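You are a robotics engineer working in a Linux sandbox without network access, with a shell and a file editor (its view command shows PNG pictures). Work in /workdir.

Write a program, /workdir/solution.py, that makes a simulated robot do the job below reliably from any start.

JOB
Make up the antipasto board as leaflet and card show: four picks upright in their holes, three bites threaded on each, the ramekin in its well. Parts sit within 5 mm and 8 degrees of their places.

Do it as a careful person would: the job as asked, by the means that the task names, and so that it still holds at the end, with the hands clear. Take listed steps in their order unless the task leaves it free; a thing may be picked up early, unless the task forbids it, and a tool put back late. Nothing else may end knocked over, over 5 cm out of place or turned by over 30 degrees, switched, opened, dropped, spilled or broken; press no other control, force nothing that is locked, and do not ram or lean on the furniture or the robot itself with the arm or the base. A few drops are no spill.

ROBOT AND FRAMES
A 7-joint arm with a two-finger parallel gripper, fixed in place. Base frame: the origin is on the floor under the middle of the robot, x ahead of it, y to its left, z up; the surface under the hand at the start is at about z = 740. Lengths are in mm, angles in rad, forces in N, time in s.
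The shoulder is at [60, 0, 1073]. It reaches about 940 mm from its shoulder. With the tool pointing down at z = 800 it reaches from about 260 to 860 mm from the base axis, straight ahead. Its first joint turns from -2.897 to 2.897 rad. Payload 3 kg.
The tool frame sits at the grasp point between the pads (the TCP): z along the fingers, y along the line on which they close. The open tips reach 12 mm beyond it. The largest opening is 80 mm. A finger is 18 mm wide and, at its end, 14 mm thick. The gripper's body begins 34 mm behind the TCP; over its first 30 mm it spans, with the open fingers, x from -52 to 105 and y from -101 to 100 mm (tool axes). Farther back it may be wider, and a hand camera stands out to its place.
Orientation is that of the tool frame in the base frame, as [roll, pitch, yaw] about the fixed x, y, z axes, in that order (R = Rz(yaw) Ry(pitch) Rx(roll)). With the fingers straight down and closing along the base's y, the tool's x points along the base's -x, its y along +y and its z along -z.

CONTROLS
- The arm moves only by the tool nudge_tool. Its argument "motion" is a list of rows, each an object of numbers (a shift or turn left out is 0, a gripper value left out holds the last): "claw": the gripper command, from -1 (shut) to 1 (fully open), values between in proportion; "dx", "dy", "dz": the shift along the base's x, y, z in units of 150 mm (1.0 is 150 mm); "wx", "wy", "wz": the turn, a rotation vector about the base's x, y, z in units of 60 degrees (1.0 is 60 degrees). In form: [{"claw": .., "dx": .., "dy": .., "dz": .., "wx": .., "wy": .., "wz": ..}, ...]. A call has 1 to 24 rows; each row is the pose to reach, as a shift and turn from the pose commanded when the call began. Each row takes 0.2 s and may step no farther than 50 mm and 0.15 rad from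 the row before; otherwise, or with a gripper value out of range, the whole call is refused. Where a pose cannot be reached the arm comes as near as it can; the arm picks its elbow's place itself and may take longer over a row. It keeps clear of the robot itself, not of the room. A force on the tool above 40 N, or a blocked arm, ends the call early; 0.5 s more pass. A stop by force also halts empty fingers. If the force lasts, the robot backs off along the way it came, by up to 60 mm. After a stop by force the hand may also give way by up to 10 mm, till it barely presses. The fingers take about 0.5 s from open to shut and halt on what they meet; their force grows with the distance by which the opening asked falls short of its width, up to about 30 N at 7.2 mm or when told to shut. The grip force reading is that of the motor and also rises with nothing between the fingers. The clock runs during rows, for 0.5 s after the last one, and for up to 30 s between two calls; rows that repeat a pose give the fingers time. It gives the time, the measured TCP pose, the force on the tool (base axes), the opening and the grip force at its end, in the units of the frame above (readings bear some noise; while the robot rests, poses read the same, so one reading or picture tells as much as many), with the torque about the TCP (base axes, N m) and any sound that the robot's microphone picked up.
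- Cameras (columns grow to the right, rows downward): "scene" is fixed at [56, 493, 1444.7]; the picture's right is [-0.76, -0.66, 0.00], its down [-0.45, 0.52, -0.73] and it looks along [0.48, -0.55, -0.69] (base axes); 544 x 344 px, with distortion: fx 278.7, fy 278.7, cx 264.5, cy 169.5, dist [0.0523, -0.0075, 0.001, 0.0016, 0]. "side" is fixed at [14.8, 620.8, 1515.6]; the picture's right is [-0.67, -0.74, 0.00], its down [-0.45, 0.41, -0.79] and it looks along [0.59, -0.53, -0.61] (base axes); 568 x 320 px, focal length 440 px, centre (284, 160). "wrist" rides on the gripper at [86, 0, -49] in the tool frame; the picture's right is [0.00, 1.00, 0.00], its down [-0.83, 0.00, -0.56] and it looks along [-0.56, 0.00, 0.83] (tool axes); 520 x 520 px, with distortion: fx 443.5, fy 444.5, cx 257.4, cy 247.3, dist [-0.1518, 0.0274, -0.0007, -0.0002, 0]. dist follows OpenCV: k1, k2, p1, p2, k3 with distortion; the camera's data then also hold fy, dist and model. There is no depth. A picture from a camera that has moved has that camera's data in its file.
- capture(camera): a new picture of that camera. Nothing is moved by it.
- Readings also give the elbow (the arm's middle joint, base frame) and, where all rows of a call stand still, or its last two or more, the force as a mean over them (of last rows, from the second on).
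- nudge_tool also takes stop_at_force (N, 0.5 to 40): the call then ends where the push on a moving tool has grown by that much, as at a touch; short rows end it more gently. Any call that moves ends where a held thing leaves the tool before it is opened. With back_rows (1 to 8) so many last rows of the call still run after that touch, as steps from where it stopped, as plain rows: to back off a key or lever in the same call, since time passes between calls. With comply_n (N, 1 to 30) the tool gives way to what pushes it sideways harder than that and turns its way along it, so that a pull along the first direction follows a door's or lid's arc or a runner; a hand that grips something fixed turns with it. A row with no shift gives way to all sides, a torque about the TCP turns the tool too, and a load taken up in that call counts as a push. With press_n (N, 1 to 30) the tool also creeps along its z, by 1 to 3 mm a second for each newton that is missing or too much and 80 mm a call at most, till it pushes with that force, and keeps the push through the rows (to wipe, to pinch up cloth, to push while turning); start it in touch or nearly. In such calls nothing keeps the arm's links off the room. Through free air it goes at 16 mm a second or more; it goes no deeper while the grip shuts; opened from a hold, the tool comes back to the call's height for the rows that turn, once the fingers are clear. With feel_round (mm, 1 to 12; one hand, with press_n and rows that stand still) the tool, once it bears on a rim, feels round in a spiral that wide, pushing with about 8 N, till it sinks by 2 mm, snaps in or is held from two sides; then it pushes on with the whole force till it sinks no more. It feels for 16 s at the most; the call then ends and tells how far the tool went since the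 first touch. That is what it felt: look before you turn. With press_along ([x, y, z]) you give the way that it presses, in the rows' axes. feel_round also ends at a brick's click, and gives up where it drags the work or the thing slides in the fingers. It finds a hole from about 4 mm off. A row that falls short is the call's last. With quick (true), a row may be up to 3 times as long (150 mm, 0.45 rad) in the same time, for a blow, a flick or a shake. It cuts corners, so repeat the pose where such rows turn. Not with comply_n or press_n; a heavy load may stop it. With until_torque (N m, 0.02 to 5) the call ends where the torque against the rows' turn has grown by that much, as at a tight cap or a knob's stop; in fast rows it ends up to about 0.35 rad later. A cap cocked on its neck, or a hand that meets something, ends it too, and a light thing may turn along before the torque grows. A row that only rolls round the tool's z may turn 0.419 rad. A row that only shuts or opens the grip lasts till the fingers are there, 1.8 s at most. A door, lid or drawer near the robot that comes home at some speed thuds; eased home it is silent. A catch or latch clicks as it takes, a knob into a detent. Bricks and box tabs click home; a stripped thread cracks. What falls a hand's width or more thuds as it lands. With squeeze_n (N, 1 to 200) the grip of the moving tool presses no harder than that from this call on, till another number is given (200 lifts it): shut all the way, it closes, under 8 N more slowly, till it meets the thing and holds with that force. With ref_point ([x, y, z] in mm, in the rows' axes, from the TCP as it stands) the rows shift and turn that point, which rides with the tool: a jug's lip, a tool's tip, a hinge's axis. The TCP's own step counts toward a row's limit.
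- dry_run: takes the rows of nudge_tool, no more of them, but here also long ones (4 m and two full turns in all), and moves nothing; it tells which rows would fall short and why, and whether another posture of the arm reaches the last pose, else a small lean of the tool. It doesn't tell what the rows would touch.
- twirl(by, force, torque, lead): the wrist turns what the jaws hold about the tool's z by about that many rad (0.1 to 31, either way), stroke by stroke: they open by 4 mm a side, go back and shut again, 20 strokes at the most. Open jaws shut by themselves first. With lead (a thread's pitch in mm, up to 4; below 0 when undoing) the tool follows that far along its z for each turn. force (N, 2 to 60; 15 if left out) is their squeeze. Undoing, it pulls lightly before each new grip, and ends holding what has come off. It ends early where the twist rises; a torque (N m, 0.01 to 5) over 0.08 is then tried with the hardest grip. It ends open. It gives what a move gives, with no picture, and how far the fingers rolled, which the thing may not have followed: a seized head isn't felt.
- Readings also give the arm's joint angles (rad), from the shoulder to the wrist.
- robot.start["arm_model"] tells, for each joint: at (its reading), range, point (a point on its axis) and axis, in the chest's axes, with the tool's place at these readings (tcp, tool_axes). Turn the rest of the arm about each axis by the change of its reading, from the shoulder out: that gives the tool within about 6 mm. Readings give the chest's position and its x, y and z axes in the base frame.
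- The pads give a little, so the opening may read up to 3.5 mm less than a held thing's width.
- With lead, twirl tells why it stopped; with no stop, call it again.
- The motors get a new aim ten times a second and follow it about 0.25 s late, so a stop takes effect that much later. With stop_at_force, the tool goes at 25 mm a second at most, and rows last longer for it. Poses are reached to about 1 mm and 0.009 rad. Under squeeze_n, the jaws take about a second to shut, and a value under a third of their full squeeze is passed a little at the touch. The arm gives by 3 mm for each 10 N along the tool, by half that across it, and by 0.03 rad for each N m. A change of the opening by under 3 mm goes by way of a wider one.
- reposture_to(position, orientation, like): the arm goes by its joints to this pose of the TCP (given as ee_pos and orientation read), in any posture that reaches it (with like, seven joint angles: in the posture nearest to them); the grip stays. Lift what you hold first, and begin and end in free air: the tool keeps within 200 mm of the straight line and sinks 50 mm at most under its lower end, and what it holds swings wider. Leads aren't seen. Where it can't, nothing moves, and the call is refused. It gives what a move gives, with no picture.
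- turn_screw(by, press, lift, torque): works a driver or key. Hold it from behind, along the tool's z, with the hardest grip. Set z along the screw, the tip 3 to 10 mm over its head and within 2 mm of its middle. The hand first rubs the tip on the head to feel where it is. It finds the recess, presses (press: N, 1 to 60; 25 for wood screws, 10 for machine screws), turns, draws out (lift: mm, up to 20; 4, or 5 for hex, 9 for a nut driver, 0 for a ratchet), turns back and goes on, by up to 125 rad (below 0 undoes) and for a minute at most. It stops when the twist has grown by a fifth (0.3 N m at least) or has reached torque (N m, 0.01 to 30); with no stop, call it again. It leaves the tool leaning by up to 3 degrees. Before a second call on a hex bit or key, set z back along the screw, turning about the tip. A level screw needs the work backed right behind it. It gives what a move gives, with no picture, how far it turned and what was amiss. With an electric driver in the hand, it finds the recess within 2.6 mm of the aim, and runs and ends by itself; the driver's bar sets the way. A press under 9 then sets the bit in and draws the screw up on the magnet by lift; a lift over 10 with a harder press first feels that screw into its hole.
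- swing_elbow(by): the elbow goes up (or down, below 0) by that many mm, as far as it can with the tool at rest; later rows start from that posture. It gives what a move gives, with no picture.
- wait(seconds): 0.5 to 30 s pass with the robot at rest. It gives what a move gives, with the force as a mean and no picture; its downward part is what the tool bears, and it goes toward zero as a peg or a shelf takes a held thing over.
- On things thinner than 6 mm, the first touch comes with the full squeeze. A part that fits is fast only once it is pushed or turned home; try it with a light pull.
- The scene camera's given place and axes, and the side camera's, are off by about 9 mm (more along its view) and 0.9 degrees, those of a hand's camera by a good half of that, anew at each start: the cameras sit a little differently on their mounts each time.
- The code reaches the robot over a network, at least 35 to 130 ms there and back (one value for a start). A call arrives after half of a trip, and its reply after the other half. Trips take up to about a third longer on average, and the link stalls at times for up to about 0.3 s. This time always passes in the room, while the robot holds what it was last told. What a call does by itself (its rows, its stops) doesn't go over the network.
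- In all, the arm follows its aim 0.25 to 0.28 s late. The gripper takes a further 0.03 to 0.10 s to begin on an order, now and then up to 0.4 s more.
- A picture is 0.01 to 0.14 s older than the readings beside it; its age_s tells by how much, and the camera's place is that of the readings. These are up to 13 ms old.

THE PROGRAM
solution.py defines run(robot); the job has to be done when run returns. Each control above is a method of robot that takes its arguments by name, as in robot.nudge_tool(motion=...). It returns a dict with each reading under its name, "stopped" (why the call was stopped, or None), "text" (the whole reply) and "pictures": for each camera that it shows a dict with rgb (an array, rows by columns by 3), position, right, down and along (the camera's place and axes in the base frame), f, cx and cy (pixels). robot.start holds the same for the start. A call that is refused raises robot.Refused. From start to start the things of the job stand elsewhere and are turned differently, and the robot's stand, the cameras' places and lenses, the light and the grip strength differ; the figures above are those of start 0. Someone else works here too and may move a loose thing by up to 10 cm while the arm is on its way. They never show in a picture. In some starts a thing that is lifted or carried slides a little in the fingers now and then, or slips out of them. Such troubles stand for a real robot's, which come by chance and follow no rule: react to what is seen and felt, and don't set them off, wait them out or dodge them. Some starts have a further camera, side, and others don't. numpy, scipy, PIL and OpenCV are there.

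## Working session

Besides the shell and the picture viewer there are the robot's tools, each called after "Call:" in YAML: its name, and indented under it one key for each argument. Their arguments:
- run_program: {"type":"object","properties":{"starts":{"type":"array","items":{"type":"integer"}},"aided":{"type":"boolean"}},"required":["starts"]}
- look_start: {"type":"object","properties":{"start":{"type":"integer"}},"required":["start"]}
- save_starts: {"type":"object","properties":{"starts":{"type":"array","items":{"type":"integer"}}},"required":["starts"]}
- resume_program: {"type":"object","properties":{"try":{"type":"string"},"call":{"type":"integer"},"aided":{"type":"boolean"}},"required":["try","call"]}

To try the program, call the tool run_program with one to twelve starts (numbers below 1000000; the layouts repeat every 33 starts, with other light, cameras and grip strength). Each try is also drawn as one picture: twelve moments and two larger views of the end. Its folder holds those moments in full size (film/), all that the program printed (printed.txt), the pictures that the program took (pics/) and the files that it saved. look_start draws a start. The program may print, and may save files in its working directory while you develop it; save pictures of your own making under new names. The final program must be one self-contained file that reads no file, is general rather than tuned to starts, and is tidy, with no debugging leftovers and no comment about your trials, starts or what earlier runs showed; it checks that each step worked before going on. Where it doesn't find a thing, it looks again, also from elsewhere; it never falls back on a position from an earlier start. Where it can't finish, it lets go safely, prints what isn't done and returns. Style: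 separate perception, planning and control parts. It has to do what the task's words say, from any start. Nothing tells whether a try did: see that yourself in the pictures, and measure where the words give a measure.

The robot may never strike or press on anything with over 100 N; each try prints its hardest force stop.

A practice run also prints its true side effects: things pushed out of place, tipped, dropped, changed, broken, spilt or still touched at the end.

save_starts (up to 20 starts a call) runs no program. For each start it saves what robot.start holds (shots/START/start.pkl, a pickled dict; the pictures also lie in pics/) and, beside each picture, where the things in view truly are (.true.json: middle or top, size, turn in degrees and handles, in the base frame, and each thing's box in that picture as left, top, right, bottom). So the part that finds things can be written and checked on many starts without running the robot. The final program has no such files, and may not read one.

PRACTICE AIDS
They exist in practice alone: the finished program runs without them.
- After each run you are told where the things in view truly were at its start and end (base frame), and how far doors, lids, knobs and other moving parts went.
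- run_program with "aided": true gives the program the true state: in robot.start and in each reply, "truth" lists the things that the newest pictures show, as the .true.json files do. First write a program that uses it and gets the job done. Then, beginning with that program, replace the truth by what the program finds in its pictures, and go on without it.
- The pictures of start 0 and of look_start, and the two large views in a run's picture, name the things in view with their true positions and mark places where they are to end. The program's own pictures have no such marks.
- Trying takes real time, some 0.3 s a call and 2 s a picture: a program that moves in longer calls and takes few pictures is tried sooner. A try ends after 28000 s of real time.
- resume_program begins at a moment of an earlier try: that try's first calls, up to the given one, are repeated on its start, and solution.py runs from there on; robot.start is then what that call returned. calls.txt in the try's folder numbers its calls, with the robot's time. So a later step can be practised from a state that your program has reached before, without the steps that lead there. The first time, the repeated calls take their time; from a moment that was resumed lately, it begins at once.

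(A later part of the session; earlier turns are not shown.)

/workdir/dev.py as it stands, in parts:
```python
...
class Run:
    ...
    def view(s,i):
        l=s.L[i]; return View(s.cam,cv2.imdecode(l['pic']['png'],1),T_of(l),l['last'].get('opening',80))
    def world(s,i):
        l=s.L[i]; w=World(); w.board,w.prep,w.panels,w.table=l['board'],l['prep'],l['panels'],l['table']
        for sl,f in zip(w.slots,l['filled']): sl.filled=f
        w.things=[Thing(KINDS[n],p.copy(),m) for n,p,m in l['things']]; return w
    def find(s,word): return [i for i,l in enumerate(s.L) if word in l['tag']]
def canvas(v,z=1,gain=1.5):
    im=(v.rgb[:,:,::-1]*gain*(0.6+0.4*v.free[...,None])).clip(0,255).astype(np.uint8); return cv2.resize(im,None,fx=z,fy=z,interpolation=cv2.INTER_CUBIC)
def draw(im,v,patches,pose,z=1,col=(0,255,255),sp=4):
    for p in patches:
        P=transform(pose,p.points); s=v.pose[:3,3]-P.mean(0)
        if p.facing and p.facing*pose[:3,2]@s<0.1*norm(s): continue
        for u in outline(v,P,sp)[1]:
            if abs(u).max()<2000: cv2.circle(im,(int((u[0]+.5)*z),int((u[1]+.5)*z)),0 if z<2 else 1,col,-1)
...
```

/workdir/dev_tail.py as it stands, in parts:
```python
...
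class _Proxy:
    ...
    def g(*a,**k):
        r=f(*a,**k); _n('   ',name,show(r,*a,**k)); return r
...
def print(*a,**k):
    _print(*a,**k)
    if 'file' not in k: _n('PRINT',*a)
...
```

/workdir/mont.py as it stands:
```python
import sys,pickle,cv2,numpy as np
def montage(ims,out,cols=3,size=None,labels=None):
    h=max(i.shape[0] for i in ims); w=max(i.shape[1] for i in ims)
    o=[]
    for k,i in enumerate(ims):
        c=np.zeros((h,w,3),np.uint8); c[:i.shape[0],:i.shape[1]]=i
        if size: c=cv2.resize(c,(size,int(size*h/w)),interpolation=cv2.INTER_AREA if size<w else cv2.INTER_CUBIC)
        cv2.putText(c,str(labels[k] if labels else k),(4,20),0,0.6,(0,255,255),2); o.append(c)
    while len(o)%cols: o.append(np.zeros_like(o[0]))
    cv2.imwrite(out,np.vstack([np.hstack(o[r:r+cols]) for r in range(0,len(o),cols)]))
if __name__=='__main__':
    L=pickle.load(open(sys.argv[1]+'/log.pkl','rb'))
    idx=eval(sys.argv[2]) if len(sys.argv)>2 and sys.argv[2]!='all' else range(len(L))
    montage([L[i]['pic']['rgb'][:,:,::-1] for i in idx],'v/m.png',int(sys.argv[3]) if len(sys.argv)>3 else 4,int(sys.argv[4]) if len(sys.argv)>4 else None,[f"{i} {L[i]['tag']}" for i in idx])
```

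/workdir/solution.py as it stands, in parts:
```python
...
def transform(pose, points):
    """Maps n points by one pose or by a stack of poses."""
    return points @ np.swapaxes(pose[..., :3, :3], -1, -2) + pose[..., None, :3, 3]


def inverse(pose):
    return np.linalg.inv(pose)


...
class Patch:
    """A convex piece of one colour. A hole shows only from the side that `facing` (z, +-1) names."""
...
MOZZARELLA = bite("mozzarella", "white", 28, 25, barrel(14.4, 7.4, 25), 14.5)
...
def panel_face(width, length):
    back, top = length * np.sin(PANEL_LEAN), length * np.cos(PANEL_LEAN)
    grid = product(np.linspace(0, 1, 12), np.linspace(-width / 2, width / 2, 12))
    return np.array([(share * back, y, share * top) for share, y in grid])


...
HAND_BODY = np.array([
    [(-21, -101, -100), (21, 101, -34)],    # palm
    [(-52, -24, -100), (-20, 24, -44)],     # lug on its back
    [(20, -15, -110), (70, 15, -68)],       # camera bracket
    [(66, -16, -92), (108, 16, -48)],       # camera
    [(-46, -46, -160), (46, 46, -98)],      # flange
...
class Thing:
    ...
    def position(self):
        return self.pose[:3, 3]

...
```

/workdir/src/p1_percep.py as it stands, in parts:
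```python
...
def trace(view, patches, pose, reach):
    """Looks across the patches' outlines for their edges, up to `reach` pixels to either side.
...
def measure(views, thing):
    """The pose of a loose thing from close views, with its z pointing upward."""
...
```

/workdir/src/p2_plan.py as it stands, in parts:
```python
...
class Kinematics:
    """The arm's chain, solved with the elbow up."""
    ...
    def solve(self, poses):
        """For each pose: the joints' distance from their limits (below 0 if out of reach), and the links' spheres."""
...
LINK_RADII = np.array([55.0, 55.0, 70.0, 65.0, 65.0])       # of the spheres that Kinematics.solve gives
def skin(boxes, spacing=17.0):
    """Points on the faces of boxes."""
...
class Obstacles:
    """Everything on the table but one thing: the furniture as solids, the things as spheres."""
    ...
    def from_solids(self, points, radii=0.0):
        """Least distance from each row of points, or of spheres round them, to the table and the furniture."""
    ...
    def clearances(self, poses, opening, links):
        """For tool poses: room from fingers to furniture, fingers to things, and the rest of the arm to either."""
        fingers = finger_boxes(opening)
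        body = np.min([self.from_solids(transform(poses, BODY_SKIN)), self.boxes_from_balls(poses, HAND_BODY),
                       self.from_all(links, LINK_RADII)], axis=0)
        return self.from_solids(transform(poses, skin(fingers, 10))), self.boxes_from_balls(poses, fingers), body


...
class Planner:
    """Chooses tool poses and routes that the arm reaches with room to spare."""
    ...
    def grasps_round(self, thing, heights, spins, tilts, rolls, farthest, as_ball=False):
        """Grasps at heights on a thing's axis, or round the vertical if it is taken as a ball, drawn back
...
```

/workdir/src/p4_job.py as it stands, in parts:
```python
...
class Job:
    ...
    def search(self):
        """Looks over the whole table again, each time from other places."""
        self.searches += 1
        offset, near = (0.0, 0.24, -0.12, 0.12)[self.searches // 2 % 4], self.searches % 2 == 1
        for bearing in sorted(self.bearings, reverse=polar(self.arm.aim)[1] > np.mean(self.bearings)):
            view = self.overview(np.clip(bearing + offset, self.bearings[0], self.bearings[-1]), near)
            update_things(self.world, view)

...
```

```bash
cd /workdir && grep -n "PRINT" runs/017_start52/trace.txt | head -5; awk '/held thing left/ && !s {s=NR} s && NR<s+125' runs/017_start52/trace.txt | grep -v "^    fit\|colour_share" | sed -e 's/ F \[[^]]*\]//' -e "s/{'stop_at_force': /{saf /" | cut -c1-200
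```

```text
241:PRINT salami on pick 4: the arm was stopped on its way (stopped in row 7: the held thing left the tool; the commanded pose is now the measured one)
252:PRINT salami on pick 4: the salami is not where it was
278:PRINT salami on pick 4: the arm fell short of its pose
370:PRINT tomato on pick 3: the arm fell short of its pose
373:PRINT cheese on pick 4: the arm fell short of its pose
184 t352 nudge 7  pick_up [815.9, -227.9, 800.0] op 10.1 q [-0.4, 1.1, 0.1, 1.0, 0.1, 0.9, -1.1] STOP stopped in row 7: the held thing left the tool; the commanded pose is  
PRINT salami on pick 4: the arm was stopped on its way (stopped in row 7: the held thing left the tool; the commanded pose is now the measured one)
185 t355 nudge 12  rise_clear<set_down<free_hand [816.4, -226.3, 934.7] op 0.0 q [-0.4, 0.9, 0.1, 1.0, 0.1, 1.1, -1.1]  
186 t360 nudge 24  go<set_down<free_hand [588.0, 136.9, 934.2] op 0.0 q [-0.3, 0.2, 0.5, 2.2, 0.0, 0.8, -2.0]  
187 t366 nudge 23  go<set_down<free_hand [434.4, 212.8, 783.8] op 0.0 q [-0.1, 0.4, 0.5, 2.5, -0.2, 0.4, -2.2]  
188 t369 nudge 16 {saf 3.0} set_down<free_hand [434.0, 210.6, 754.2] op 0.0 q [-0.0, 0.5, 0.4, 2.5, -0.3, 0.3, -2.2]  
189 t371 nudge 2  set_down<free_hand [434.0, 210.6, 754.2] op 45.3 q [-0.0, 0.5, 0.4, 2.5, -0.3, 0.3, -2.2]  
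190 t374 nudge 14  rise_clear<free_hand [433.6, 210.2, 920.1] op 45.3 q [-0.2, -0.1, 0.7, 2.5, 0.2, 0.8, -2.6]  
191 t379 nudge 20  go<look_at<examine<pick_up [426.2, 210.0, 856.9] op 45.3 q [-0.2, 0.1, 0.7, 2.6, -0.4, 0.6, -0.7]  
192 pic 58 look_at<examine<pick_up 
193 t384 nudge 21  go<look_at<examine<pick_up [519.5, 204.5, 949.4] op 45.3 q [-0.3, 0.1, 0.7, 2.4, -0.1, 0.7, -2.7]  
194 pic 59 look_at<examine<pick_up 
PRINT salami on pick 4: the salami is not where it was
195 t390 nudge 24  go<overview<search<next_part [377.2, 304.6, 1067.3] op 45.3 q [-0.6, -0.4, 1.3, 2.1, 0.1, 1.5, -0.6]  
196 t392 nudge 9  go<overview<search<next_part [351.1, 316.9, 1090.7] op 45.3 q [-0.7, -0.4, 1.4, 2.0, 0.3, 1.7, -0.3]  
197 pic 60 overview<search<next_part 
198 t395 nudge 9  go<overview<search<next_part [464.1, 145.0, 1090.8] op 45.3 q [-1.1, -0.3, 1.3, 2.0, 0.2, 1.7, -0.2]  
199 pic 61 overview<search<next_part 
200 t398 nudge 9  go<overview<search<next_part [487.5, -55.1, 1091.1] op 45.3 q [-1.4, -0.1, 1.2, 2.0, 0.1, 1.7, -0.1]  
201 pic 62 overview<search<next_part 
202 t401 nudge 9  go<overview<search<next_part [410.1, -248.6, 1086.7] op 45.3 q [-1.5, -0.1, 0.9, 2.0, 0.0, 1.7, -0.0]  
203 pic 63 overview<search<next_part 
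204 t403 nudge 9  go<overview<search<next_part [259.5, -380.0, 1091.9] op 45.3 q [-1.7, -0.1, 0.6, 2.0, 0.0, 1.7, -0.0]  
205 pic 64 overview<search<next_part 
206 t406 nudge 9  go<overview<search<next_part [324.7, -299.6, 1132.3] op 45.3 q [-1.5, -0.6, 0.6, 2.4, 0.3, 1.3, -0.3]  
207 pic 65 overview<search<next_part 
208 t409 nudge 8  go<overview<search<next_part [434.4, -141.6, 1130.4] op 45.3 q [-1.2, -0.6, 0.7, 2.4, 0.4, 1.4, -0.4]  
209 pic 66 overview<search<next_part 
210 t411 nudge 8  go<overview<search<next_part [455.4, 42.0, 1130.8] op 45.3 q [-0.9, -0.8, 0.8, 2.3, 0.5, 1.4, -0.5]  
211 pic 67 overview<search<next_part 
212 t414 nudge 8  go<overview<search<next_part [392.7, 219.1, 1129.9] op 45.3 q [-0.6, -0.9, 0.9, 2.3, 0.6, 1.5, -0.6]  
213 pic 68 overview<search<next_part 
214 t416 nudge 5  go<overview<search<next_part [328.8, 293.5, 1129.6] op 45.3 q [-0.3, -0.8, 0.9, 2.3, 0.6, 1.5, -0.5]  
215 pic 69 overview<search<next_part 
216 t422 nudge 24  go<look_at<examine<pick_up [743.8, -18.7, 919.3] op 45.3 q [-2.4, -0.9, 2.1, 1.6, 0.8, 1.1, -0.5]  
217 t425 nudge 12  go<look_at<examine<pick_up [798.8, -215.9, 852.3] op 45.3 q [-2.9, -1.3, 2.0, 1.0, 1.1, 1.3, -0.4]  
218 pic 70 look_at<examine<pick_up 
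219 t428 nudge 19  go<look_at<examine<pick_up [802.6, -229.1, 853.2] op 45.3 q [-2.9, -1.6, 1.6, 1.0, 1.6, 1.6, -1.2]  
PRINT salami on pick 4: the arm fell short of its pose
220 t430 nudge 7  rise_clear<free_hand [801.4, -228.8, 919.7] op 45.3 q [-2.9, -1.5, 1.6, 1.0, 1.4, 1.6, -1.2]  
221 t432 nudge 4  go<look_at<examine<pick_up [795.7, -232.4, 855.0] op 45.3 q [-2.8, -1.6, 1.6, 1.0, 1.5, 1.5, -1.2]  
222 pic 71 look_at<examine<pick_up 
223 t436 nudge 16  go<look_at<examine<pick_up [806.0, -201.6, 854.8] op 45.3 q [-2.8, -1.5, 1.6, 1.0, 1.5, 1.5, 0.1]  
224 pic 72 look_at<examine<pick_up 
225 t438 swing 0 {'by': 150} pick_up [806.2, -201.3, 855.2] op 45.3 q [-2.8, -1.4, 2.0, 1.0, 1.2, 1.4, 0.2]  
    measure salami [ 816.9 -223.9  748.5] tilt 0 share 0.84/175
226 t440 nudge 6  go<reach_round<pick_up [816.3, -225.6, 804.1] op 45.3 q [-2.8, -1.4, 2.0, 1.1, 1.2, 1.1, -0.2]  
227 pic 73 reach_round<pick_up 
228 t441 nudge 2  reach_round<pick_up [816.3, -223.8, 790.3] op 45.3 q [-2.8, -1.4, 2.0, 1.1, 1.3, 1.1, -0.2]  
229 t443 nudge 9 {saf 4.0} reach_round<pick_up [815.5, -224.4, 754.7] op 45.3 q [-2.9, -1.5, 2.0, 1.0, 1.3, 1.1, -0.2]  
230 t446 nudge 2 {'squeeze_n': 15.0} pick_up [815.5, -224.3, 754.6] op 30.3 q [-2.9, -1.5, 2.0, 1.0, 1.3, 1.1, -0.2]  
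231 pic 74 pick_up TRUE held [ 0.2 -0.3  6.6] tilt 0
    measure_held salami was [-0.1  0.   6.3] now [0.1 0.  6.1] turn [ 0.1 -0.  -0. ] share 0.75/113
232 t448 nudge 7  pick_up [815.7, -223.7, 799.8] op 30.2 q [-2.8, -1.5, 2.0, 1.1, 1.3, 1.1, -0.2]  
233 t453 nudge 24  go<hover<put_in [672.6, 94.5, 918.2] op 30.2 q [-1.8, -1.2, 1.7, 1.9, 1.2, 1.2, 0.3]  
234 t456 nudge 10  go<hover<put_in [607.6, 159.3, 918.6] op 30.2 q [-1.5, -1.2, 1.6, 2.1, 1.2, 1.2, 0.5]  
235 pic 75 hover<put_in TRUE held [-0.3 -0.5  6.7] tilt 0
    measure_held salami was [0.1 0.  6.1] now [0.2 0.  6.1] turn [ 0.   0.2 -0. ] share 0.76/113
    measure_tip [ 1.1 -1.  -0. ]
236 t457 nudge 3  thread<put_in [608.4, 157.4, 897.7] op 30.2 q [-1.5, -1.2, 1.7, 2.1, 1.3, 1.2, 0.5]  
237 t460 nudge 14 {saf 2.5} thread<put_in [609.4, 159.1, 884.3] op 30.3 q [-1.6, -1.2, 1.7, 2.1, 1.3, 1.2, 0.5]  
238 t463 nudge 11 {saf 4.0} thread<put_in [610.3, 158.7, 860.0] op 30.3 q [-1.6, -1.2, 1.8, 2.1, 1.3, 1.1, 0.5]  
239 t464 nudge 2  put_in [610.3, 158.8, 860.1] op 45.2 q [-1.6, -1.2, 1.8, 2.1, 1.3, 1.1, 0.5]  
240 t466 nudge 6  rise_clear<put_in [611.3, 159.2, 924.5] op 45.2 q [-1.5, -1.2, 1.6, 2.1, 1.2, 1.2, 0.5]  
241 pic 76 sees_in_place<put_in 
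242 t469 nudge 11  go<look_at<examine<pick_up [726.4, 182.7, 857.0] op 39.4 q [-2.0, -1.3, 1.9, 1.5, 1.2, 1.3, 0.2]  
243 pic 77 look_at<examine<pick_up 
244 t474 nudge 21  go<look_at<examine<pick_up [734.1, 169.8, 859.4] op 39.4 q [-2.1, -1.2, 2.0, 1.4, 0.9, 1.3, -1.2]  
245 pic 78 look_at<examine<pick_up 
246 t477 swing 0 {'by': 150} pick_up [734.2, 169.6, 859.9] op 39.4 q [-2.6, -0.8, 2.8, 1.4, 0.1, 1.1, -0.8]  
    measure tomato [741.2 165.5 752.6] tilt 0 share 0.83/155
247 t479 nudge 4  go<reach_round<pick_up [741.4, 168.3, 802.6] op 39.4 q [-2.5, -0.9, 2.7, 1.5, 0.5, 0.8, -1.1]  
248 pic 79 reach_round<pick_up 
249 t480 nudge 2  reach_round<pick_up [741.4, 166.4, 790.0] op 39.4 q [-2.5, -0.9, 2.7, 1.5, 0.5, 0.8, -1.1]  
250 t482 nudge 9 {saf 4.0} reach_round<pick_up [741.3, 164.2, 756.4] op 39.4 q [-2.4, -1.1, 2.4, 1.5, 0.8, 0.9, -1.2]  
251 t484 nudge 2 {'squeeze_n': 15.0} pick_up [740.9, 163.9, 756.3] op 25.2 q [-2.4, -1.1, 2.4, 1.5, 0.8, 0.9, -1.2]  
252 pic 80 pick_up TRUE held [-1.5 -0.4  4.3] tilt 1
    measure_held tomato was [-1.   0.   3.8] now [-1.6  0.   3.7] turn [ 0.1 -0.   0. ] share 0.50/111
253 t486 nudge 7  pick_up [740.8, 165.1, 801.5] op 25.2 q [-2.3, -1.0, 2.4, 1.5, 0.8, 0.9, -1.2]  
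254 t492 nudge 24  go<hover<put_in [591.3, -12.9, 922.7] op 25.2 q [-1.9, -0.6, 1.8, 2.2, 0.8, 0.9, -0.5]  
255 t492 nudge 1  go<hover<put_in [591.4, -12.9, 922.7] op 25.2 q [-1.9, -0.6, 1.8, 2.2, 0.8, 0.9, -0.5]  
256 pic 81 hover<put_in TRUE held [-1.6  0.   3.7] tilt 1
    measure_held tomato was [-1.6  0.   3.7] now [-1.5  0.   3.7] turn [0.2 0.  0. ] share 0.83/110
    measure_tip [ 0.6  0.4 -0. ]
257 t494 nudge 3  thread<put_in [590.1, -13.1, 900.3] op 25.2 q [-1.9, -0.6, 1.9, 2.2, 0.8, 0.9, -0.5]  
258 t497 nudge 15 {saf 2.5} thread<put_in [590.1, -14.6, 886.8] op 25.2 q [-2.0, -0.7, 1.9, 2.2, 0.9, 0.9, -0.5]  
259 t500 nudge 12 {saf 4.0} thread<put_in [591.3, -14.6, 856.3] op 25.2 q [-2.0, -0.7, 2.0, 2.2, 0.9, 0.8, -0.6]  
260 t501 nudge 2  put_in [591.2, -14.2, 856.6] op 38.8 q [-2.0, -0.7, 2.0, 2.2, 0.9, 0.8, -0.6]  
261 t503 nudge 7  rise_clear<put_in [591.2, -14.5, 923.0] op 38.8 q [-1.9, -0.6, 1.8, 2.2, 0.8, 0.9, -0.5]  
262 pic 82 sees_in_place<put_in 
263 t507 nudge 13  go<look_at<examine<pick_up [660.0, -281.9, 867.3] op 32.8 q [-2.7, -1.0, 2.1, 1.7, 1.0, 1.1, -0.4]  
264 pic 83 look_at<examine<pick_up 
265 t511 nudge 16  go<look_at<examine<pick_up [655.0, -308.3, 866.9] op 32.8 q [-2.8, -1.0, 2.1, 1.7, 1.0, 1.1, -1.8]  
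266 pic 84 look_at<examine<pick_up 
267 t512 swing 0 {'by': 150} pick_up [655.0, -308.3, 867.1] op 32.8 q [-2.8, -0.9, 2.2, 1.7, 0.9, 1.0, -1.7]  
    measure cheese [ 673.9 -296.   760. ] tilt 0 share 0.92/166
268 t515 nudge 5  go<reach_round<pick_up [672.2, -296.1, 813.2] op 32.8 q [-2.8, -1.1, 2.1, 1.6, 1.1, 1.1, -1.5]  
269 pic 85 reach_round<pick_up 
270 t516 nudge 2  reach_round<pick_up [673.7, -297.0, 801.2] op 32.8 q [-2.8, -1.1, 2.1, 1.6, 1.1, 1.0, -1.5]  
271 t518 nudge 10 {saf 4.0} reach_round<pick_up [673.7, -296.5, 763.6] op 32.8 q [-2.8, -1.2, 2.1, 1.6, 1.2, 1.0, -1.5]  
272 t520 nudge 2 {'squeeze_n': 15.0} pick_up [673.7, -296.5, 763.8] op 19.7 q [-2.8, -1.2, 2.1, 1.6, 1.2, 1.0, -1.5]  
273 pic 86 pick_up TRUE held [-109.7 -132.8   14.4] tilt 0
    measure_held cheese was [-0.4  0.   3.6] now [-1.9  0.   3.7] turn [ 0.1 -0.1  0. ] share 0.42/92
274 t522 nudge 7  pick_up [673.8, -295.6, 807.9] op 19.7 q [-2.8, -1.2, 2.1, 1.6, 1.1, 1.1, -1.5]  
275 t528 nudge 24  go<hover<put_in [600.2, 36.8, 916.7] op 19.7 q [-1.8, -0.9, 1.7, 2.2, 1.1, 1.1, -0.5]  
276 t529 nudge 4  go<hover<put_in [595.1, 44.0, 918.5] op 19.7 q [-1.7, -1.0, 1.7, 2.2, 1.1, 1.2, -0.5]  
277 pic 87 hover<put_in TRUE held [-275.1 -382.2  167.6] tilt 0
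    measure_held cheese was [-1.9  0.   3.7] now [-2.4  0.   4.5] turn [ 0.1 -0.1  0. ] share 0.81/91
    measure_tip [-0.1  0.5 -0. ]
278 t530 nudge 3  thread<put_in [593.8, 44.2, 897.9] op 19.7 q [-1.8, -1.0, 1.7, 2.2, 1.1, 1.1, -0.5]  
279 t534 nudge 14 {saf 2.5} thread<put_in [595.1, 44.9, 883.9] op 19.7 q [-1.8, -1.0, 1.8, 2.2, 1.1, 1.1, -0.5]  
280 t537 nudge 11 {saf 4.0} thread<put_in [595.1, 44.3, 856.7] op 19.7 q [-1.8, -1.0, 1.8, 2.2, 1.2, 1.1, -0.6]  
281 t538 nudge 2  put_in [595.2, 44.3, 855.8] op 32.9 q [-1.8, -1.0, 1.8, 2.2, 1.2, 1.1, -0.6]  
282 t540 nudge 6  rise_clear<put_in [596.0, 46.4, 924.6] op 32.9 q [-1.7, -1.0, 1.7, 2.2, 1.1, 1.2, -0.5]  
```

```bash
cd /workdir && awk '/found no grasp/ && !s {s=NR} {a[NR]=$0} END{for(i=s-7;i<s+1;i++) print a[i]}' runs/017_start61/trace.txt | sed -e 's/ F \[[^]]*\]//' | cut -c1-170; grep -n "measure mozz" runs/017_start61/trace.txt | cut -c1-100; cat > t24.py <<'E'
import re,glob,numpy as np
rows=[];sw=[]
for f in sorted(glob.glob('runs/01[3457]_*/trace.txt')):
    Q=[];prev=None
    for l in open(f):
        m=re.search(r' q \[(.*?)\]',l)
        if m:
            q=np.array(eval(m.group(1))); Q.append(q)
            if ' swing ' in l and 'start52' not in f: sw.append((prev[1],prev[2],q[1],q[2]))
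            prev=q
    Q=np.array(Q); a=np.abs(Q[:,2])
    rows.append('%s:%.1f/%d/%d'%(f.split('/')[1].split('t')[-1],a.max(),(a>0.85).sum(),(a>0.65).sum()))
print(*rows); print(len(sw)); print(*['(%.1f,%.1f>%.1f,%.1f)'%s for s in sw[::9]])
E
python3 t24.py
```

```text
    colour_share salami 0.90
148 t296 nudge 15  go<look_at<examine<pick_up [793.4, -127.5, 881.5] op 40.8 q [0.0, 0.8, -0.3, 1.5, 0.4, 0.8, -1.0]  
149 pic 49 look_at<examine<pick_up 
150 t301 nudge 18  go<look_at<examine<pick_up [751.0, -25.6, 931.3] op 40.8 q [0.5, 0.6, -0.6, 1.8, 0.4, 0.7, 0.3]  
151 pic 50 look_at<examine<pick_up 
152 t302 swing 0 {'by': 150} pick_up [751.0, -25.5, 931.3] op 40.8 q [0.5, 0.6, -0.5, 1.8, 0.3, 0.7, 0.3]  
    measure mozzarella [859.5 -92.9 753. ] tilt 0 share 0.88/106
PRINT mozzarella on pick 3: found no grasp for the mozzarella
141:    measure mozzarella [ 656.  -155.   763.5] tilt 0 share 0.87/160
198:    measure mozzarella [859.5 -92.9 753. ] tilt 0 share 0.88/106
233:    measure mozzarella [859.4 -92.9 752.7] tilt 0 share 0.84/105
239:    measure mozzarella [859.2 -92.8 753.1] tilt 0 share 0.89/104
261:    measure mozzarella [859.4 -92.8 752.6] tilt 0 share 0.86/104
283:    measure mozzarella [859.4 -92.7 753.1] tilt 0 share 0.90/106
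304:    measure mozzarella [859.4 -92.8 752.9] tilt 0 share 0.83/105
326:    measure mozzarella [859.7 -93.1 752.3] tilt 0 share 0.86/105
348:    measure mozzarella [859.3 -92.8 753.2] tilt 0 share 0.85/104
370:    measure mozzarella [859.4 -93.  753.1] tilt 0 share 0.86/104
392:    measure mozzarella [859.4 -93.  753. ] tilt 0 share 0.86/105
414:    measure mozzarella [859.6 -92.6 752.6] tilt 0 share 0.85/106
436:    measure mozzarella [859.6 -92.7 752.8] tilt 6 share 0.93/106
458:    measure mozzarella [859.3 -92.9 753. ] tilt 6 share 0.92/107
478:    measure mozzarella [444.1 252.5 752.8] tilt 0 share 0.87/162
10:1.0/5/9 11:0.9/2/3 13:1.2/6/20 15:0.9/6/19 17:0.7/0/3 18:1.2/1/6 19:0.8/0/1 21:0.9/2/11 22:1.1/6/7 28:0.7/0/2 5:0.8/0/4 8:0.8/0/8 23:0.8/0/7 24:1.1/2/12 25:0.9/4/45 26:0.6/0/0 27:1.0/5/8 29:1.1/2/10 30:0.9/1/10 31:0.8/0/3 32:1.2/9/15 4:2.8/163/166 7:1.3/8/11 9:1.4/7/7 25:0.8/0/9 39:0.8/0/1 40:0.8/0/6 41:0.9/1/6 42:1.0/14/16 43:1.3/5/7 44:0.7/0/1 45:1.1/11/24 46:0.6/0/0 47:1.2/5/8 48:0.7/0/2 49:1.0/7/11 52:2.8/142/148 53:0.9/3/9 54:0.8/0/6 55:0.7/0/2 56:1.2/8/9 57:0.6/0/0 58:1.1/5/26 59:0.9/1/2 60:1.3/12/16 61:0.8/0/8 62:0.7/0/1 63:1.0/1/18
419
(0.4,0.6>0.3,0.4) (0.5,0.3>0.5,0.3) (1.2,0.2>1.2,0.2) (1.0,0.4>1.0,0.2) (0.7,0.4>0.6,0.2) (1.0,0.3>1.0,0.3) (0.5,0.3>0.5,0.3) (0.7,0.3>0.7,0.3) (0.9,0.5>0.9,0.4) (1.0,0.5>1.0,0.4) (0.6,0.2>0.6,0.2) (1.1,0.2>1.1,0.2) (0.8,0.7>0.6,0.1) (0.2,-0.7>0.2,-0.7) (0.3,0.6>0.3,0.6) (0.4,0.4>0.4,0.4) (0.9,0.3>0.9,0.3) (0.9,-0.9>0.7,-0.3) (0.6,-0.4>0.6,-0.2) (1.0,-0.5>1.0,-0.4) (0.6,-0.6>0.5,-0.1) (-1.0,1.8>-0.4,2.4) (0.4,-0.5>0.4,-0.3) (0.7,0.3>0.7,0.1) (0.7,-0.5>0.7,-0.3) (0.9,0.2>0.9,0.2) (0.3,0.6>0.3,0.1) (0.7,-0.5>0.7,-0.4) (1.0,-0.2>1.0,-0.2) (1.2,0.2>1.2,0.2) (0.8,0.4>0.8,0.1) (1.0,0.4>0.9,0.2) (1.1,0.6>1.0,0.4) (0.6,-0.2>0.6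,-0.2) (0.7,-0.5>0.7,-0.1) (0.9,-0.2>0.9,-0.2) (0.7,-0.4>0.6,-0.2) (0.6,0.3>0.6,0.0) (0.4,1.1>0.2,0.4) (0.6,-0.4>0.6,-0.2) (0.8,-0.5>0.8,-0.4) (0.9,-0.3>0.9,-0.3) (0.6,-0.3>0.6,-0.3) (0.6,-0.6>0.5,-0.4) (0.5,-0.3>0.5,-0.3) (0.9,0.2>0.9,0.2) (1.1,0.6>1.0,0.2)
```

```bash
cd /workdir && python3 - <<'E'
import re
L=[l for l in open('runs/014_start4/trace.txt') if ' q [' in l]
Q=[eval(re.search(r' q (\[.*?\])',l).group(1)) for l in L]
i=next(k for k,q in enumerate(Q) if abs(q[2])>1.4)
for l in L[i-9:i+3]: print(re.sub(r' F \[.*?\]','',l).strip()[:170])
E
cat > t25.py <<'E'
from dev import *
for name in ('017_start61','013_start28'):
    r=Run(name)
    idx=[i for i in r.find('examine') if r.L[i]['thing'][1]=='mozzarella' and r.L[i]['thing'][2][0,3]>840]
    i=idx[1]; w=r.world(i+1); pl=Planner(Kinematics(r.S),r.cam,w)
    th=[t for t in w.things if t.kind is MOZZARELLA and t.position[0]>840][0]
    th.pose=measure([r.view(i-1),r.view(i)],th).pose
    for p,s in w.panels: print(s,p[:2,3],np.degrees(np.arctan2(p[1,0],p[0,0])),'thing local',transform(inverse(p),th.position[None]))
    opts=pl.grasps_round(th,[0],np.arange(48)*np.pi/24,range(-90,100,10),(-20,-10,0,10,20),16.0)
    P=np.array([g.tool for g,_,_ in opts]); ob=Obstacles(w,but=th)
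    m,links=pl.kinematics.solve(P); f,b,body=ob.clearances(P,41,links)
    ok=(m>0.15)&(f>0.56)&(b>0.7)
    o=np.argsort(-body*ok-1e3*ok)[:5]
    for k in o: print('tilt',np.degrees(opts[k][1]).round(),'z',P[k][:3,2],'pos',P[k][:3,3],'m %.2f f %.1f b %.1f body %.1f'%(m[k],f[k],b[k],body[k]))
    if name=='017_start61':
        ims=[]
        for j in (i-1,i):
            v=r.view(j); im=canvas(v)
            for p,s in w.panels: draw(im,v,[Patch(panel_face(*s),'white')],p)
            ims.append(im)
        montage(ims,'v/m.png',2,520,['a','b'])
E
python3 t25.py
```

```text
186 t389 nudge 20  go<look_at<examine<pick_up [505.9, 35.9, 943.6] op 41.4 q [0.0, -0.1, 0.1, 2.6, 0.0, 0.7, -1.2]
188 t392 nudge 6  go<look_at<examine<pick_up [460.0, 77.0, 850.5] op 41.4 q [0.1, 0.1, 0.1, 2.6, -0.4, 0.6, -0.8]
190 t398 nudge 20  go<look_at<examine<pick_up [495.0, 52.1, 842.7] op 41.4 q [-0.2, 0.2, 0.3, 2.5, 0.1, 0.6, -2.6]
192 t402 nudge 13  go<reach_round<pick_up [464.4, 74.5, 806.7] op 41.4 q [-0.2, 0.3, 0.4, 2.5, -0.3, 0.6, -3.2]
194 t403 nudge 2  reach_round<pick_up [464.9, 74.5, 792.2] op 41.4 q [-0.2, 0.3, 0.3, 2.5, -0.3, 0.6, -3.2]
195 t405 nudge 9 {'stop_at_force': 4.0} reach_round<pick_up [465.7, 74.1, 755.7] op 41.4 q [-0.2, 0.4, 0.3, 2.5, -0.4, 0.5, -3.1]
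196 t407 nudge 2 {'squeeze_n': 15.0} pick_up [465.3, 74.0, 755.7] op 28.1 q [-0.2, 0.4, 0.3, 2.5, -0.4, 0.5, -3.1]
198 t409 nudge 7  pick_up [465.8, 74.2, 801.3] op 28.1 q [-0.2, 0.3, 0.4, 2.5, -0.3, 0.6, -3.2]
199 t415 nudge 24  go<hover<put_in [485.4, 99.0, 962.9] op 28.1 q [-0.2, -0.2, 0.5, 2.6, 0.1, 0.6, -3.1]
200 t420 nudge 24  go<hover<put_in [540.3, 193.0, 962.4] op 28.1 q [-1.3, -0.9, 1.9, 2.1, -0.2, 1.2, -1.1]
201 t425 nudge 18  go<hover<put_in [552.1, 222.3, 917.9] op 28.1 q [-1.7, -1.3, 2.1, 1.5, -0.1, 1.8, -1.1]
203 t426 nudge 3  thread<put_in [552.1, 222.7, 896.6] op 28.1 q [-1.7, -1.3, 2.1, 1.5, -0.1, 1.8, -1.0]
(420.0, 297.0) [784.65 197.89] -13.969867711334444 thing local [[ 142.85 -264.08   12.98]]
(260.0, 184.0) [ 823.93 -271.33] -5.347215394234405 thing local [[ 18.81 181.    12.98]]
tilt -10.0 z [ 0.19  0.15 -0.97] pos [857.83 -94.15 761.44] m 0.53 f 2.0 b 105.1 body 0.5
tilt -10.0 z [ 0.36  0.12 -0.93] pos [854.08 -94.64 766.96] m 0.41 f 2.0 b 100.1 body 0.5
tilt -10.0 z [ 0.34  0.16 -0.93] pos [854.36 -95.33 766.96] m 0.47 f 2.0 b 96.1 body 0.4
tilt 0.0 z [ 0.34 -0.   -0.94] pos [854.87 -92.87 765.76] m 0.39 f 2.0 b 99.8 body -0.1
tilt 0.0 z [ 0.34 -0.04 -0.94] pos [854.91 -92.26 765.76] m 0.38 f 2.0 b 104.4 body -0.9
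(420.0, 297.0) [785.81 198.36] -14.021744725878898 thing local [[ 141.39 -264.28   13.28]]
(260.0, 184.0) [ 825.02 -272.04] -5.4344198919957325 thing local [[ 16.76 182.15  13.28]]
tilt -10.0 z [ 0.19  0.15 -0.97] pos [857.32 -93.53 761.44] m 0.54 f 2.0 b 105.6 body 2.2
tilt -10.0 z [ 0.34  0.16 -0.93] pos [853.9  -94.71 766.96] m 0.47 f 2.0 b 96.7 body 2.0
tilt -10.0 z [ 0.36  0.12 -0.93] pos [853.63 -94.03 766.96] m 0.41 f 2.0 b 100.8 body 1.8
tilt 0.0 z [ 0.34 -0.   -0.94] pos [854.41 -92.3  765.76] m 0.38 f 2.0 b 100.4 body 0.1
tilt 0.0 z [ 0.34 -0.04 -0.94] pos [854.45 -91.7  765.76] m 0.38 f 2.0 b 105.1 body -0.7
```

View /workdir/v/m.png

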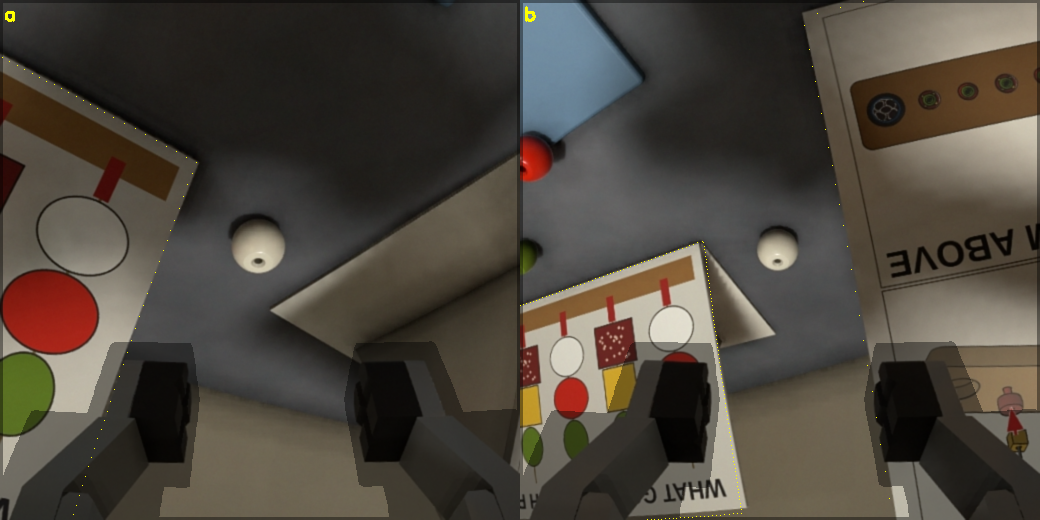

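```bash
cd /workdir && cat > t25.py <<'E'
from dev import *
for name in ('017_start61',):
    r=Run(name)
    idx=[i for i in r.find('examine') if r.L[i]['thing'][1]=='mozzarella' and r.L[i]['thing'][2][0,3]>840]
    i=idx[1]; w=r.world(i+1); pl=Planner(Kinematics(r.S),r.cam,w)
    th=[t for t in w.things if t.kind is MOZZARELLA and t.position[0]>840][0]
    th.pose=measure([r.view(i-1),r.view(i)],th).pose
    t=time.time()
    opts=pl.grasps_round(th,[0],np.arange(72)*np.pi/36,range(-50,55,5),range(-25,26,5),16.0)
    P=np.array([g.tool for g,_,_ in opts]); ob=Obstacles(w,but=th); print(len(P),time.time()-t)
    m,links=pl.kinematics.solve(P); f,b,body=ob.clearances(P,41,links); print(time.time()-t)
    ok=(m>0.15)&(f>0.56)&(b>0.7)
    o=np.argsort(-body*ok-1e3*ok)[:8]
    for k in o:
        parts=[ob.from_solids(transform(P[k:k+1],skin([bx])))[0] for bx in HAND_BODY]+[ob.from_solids(links[k:k+1,j:j+1],LINK_RADII[j])[0] for j in range(5)]
        print('tilt',np.degrees(opts[k][1]).round(),'z',P[k][:3,2],'x',P[k][:3,0],'pos',P[k][:3,3],'m %.2f f %.1f body %.1f'%(m[k],f[k],body[k]),np.round(parts))
E
python3 t25.py; grep -B3 -A12 "measure mozzarella \[859.3 -92.9 753. \] tilt 6" runs/017_start61/trace.txt | sed -e 's/ F \[[^]]*\]//' | cut -c1-170
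```

```text
13824 1.3221049308776855
10.857992172241211
tilt -5.0 z [ 0.35  0.05 -0.94] x [-0.09 -0.99 -0.09] pos [854.52 -93.61 766.45] m 0.40 f 2.0 body 4.9 [ 15.   5.  30.  14.  16.  31. 212. 122. 181. 234.]
tilt -5.0 z [ 0.35  0.02 -0.94] x [-0.17 -0.98 -0.09] pos [854.47 -93.17 766.45] m 0.38 f 2.0 body 4.7 [ 10.   5.  35.  21.  16.  25. 212. 121. 180. 234.]
tilt -5.0 z [ 0.34  0.08 -0.94] x [-0.   -1.   -0.09] pos [854.6  -94.05 766.45] m 0.42 f 2.0 body 4.6 [ 20.   6.  24.   5.  16.  36. 212. 124. 182. 234.]
tilt -5.0 z [ 0.27  0.04 -0.96] x [-0.17 -0.98 -0.09] pos [856.51 -93.29 763.74] m 0.53 f 2.0 body 4.0 [ 10.   4.  27.  14.  14.  20.  36.  40. 184. 232.]
tilt -5.0 z [ 0.27  0.06 -0.96] x [-0.09 -0.99 -0.09] pos [856.56 -93.55 763.74] m 0.55 f 2.0 body 3.6 [ 16.   4.  22.   7.  13.  24.  40. 132. 184. 232.]
tilt -5.0 z [ 0.19  0.05 -0.98] x [-0.17 -0.98 -0.09] pos [858.03 -93.3  760.87] m 0.54 f 2.0 body 3.2 [ 10.   3.  19.   7.  11.  17.  26.  32. 185. 226.]
tilt -5.0 z [ 0.11  0.06 -0.99] x [-0.26 -0.96 -0.09] pos [858.63 -93.38 761.34] m 0.39 f 5.5 body 3.1 [  3.   3.  17.   8.   6.  14.  19.  25. 186. 219.]
tilt -10.0 z [ 0.35  0.13 -0.93] x [-0.09 -0.98 -0.17] pos [854.16 -94.87 766.96] m 0.43 f 2.0 body 2.9 [  3.  11.  27.  10.  27. 164. 210. 125. 183. 235.]
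378 t767 nudge 18  go<look_at<examine<pick_up [750.9, -26.3, 931.5] op 41.2 q [0.4, 0.6, -0.5, 1.8, 0.2, 0.7, 0.4]  
379 pic 140 look_at<examine<pick_up 
380 t768 swing 0 {'by': 150} pick_up [750.9, -26.2, 931.5] op 41.2 q [0.3, 0.5, -0.4, 1.8, 0.1, 0.7, 0.4]  
    measure mozzarella [859.3 -92.9 753. ] tilt 6 share 0.92/107
381 t776 nudge 24  go<reach_round<pick_up [537.0, -46.1, 933.1] op 41.2 q [0.3, 0.0, -0.4, 2.4, 0.0, 0.7, -1.1]  
382 t780 nudge 21  go<reach_round<pick_up [855.3, -93.4, 815.1] op 41.2 q [-0.0, 1.0, -0.1, 1.2, 0.5, 0.7, -1.9]  
383 pic 141 reach_round<pick_up 
    fit reach_round d [ 0.1 -0.2  0. ] [859.4 -93.1 753. ] tilt 6 share 0.80/105
384 t782 nudge 2  reach_round<pick_up [855.1, -94.6, 801.9] op 41.2 q [-0.0, 1.0, -0.1, 1.2, 0.5, 0.6, -1.9]  
385 t784 nudge 10 {'stop_at_force': 4.0} reach_round<pick_up [855.5, -93.8, 764.9] op 41.2 q [-0.0, 1.1, -0.1, 1.2, 0.5, 0.6, -1.9]  
386 t786 nudge 2 {'squeeze_n': 15.0} pick_up [855.4, -93.9, 764.9] op 26.9 q [-0.0, 1.1, -0.1, 1.2, 0.5, 0.6, -1.9]  
387 t788 nudge 7  pick_up [855.6, -94.6, 811.1] op 26.9 q [-0.0, 1.0, -0.2, 1.2, 0.5, 0.7, -1.9]  
388 t791 nudge 12  rise_clear<set_down<free_hand [856.4, -95.5, 946.5] op 26.9 q [0.0, 0.8, -0.2, 1.2, 0.4, 0.8, -1.8]  
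389 t796 nudge 24  go<set_down<free_hand [693.7, 129.5, 1089.6] op 26.9 q [0.6, 0.2, -0.4, 1.9, -0.1, 0.8, -0.4]  
390 t802 nudge 24  go<set_down<free_hand [441.4, 256.0, 984.3] op 26.8 q [0.9, -0.1, -0.2, 2.4, -0.4, 1.0, 1.1]  
391 t805 nudge 10  go<set_down<free_hand [443.2, 256.2, 795.0] op 26.8 q [0.9, 0.4, -0.3, 2.4, -0.5, 0.5, 1.3]  
```

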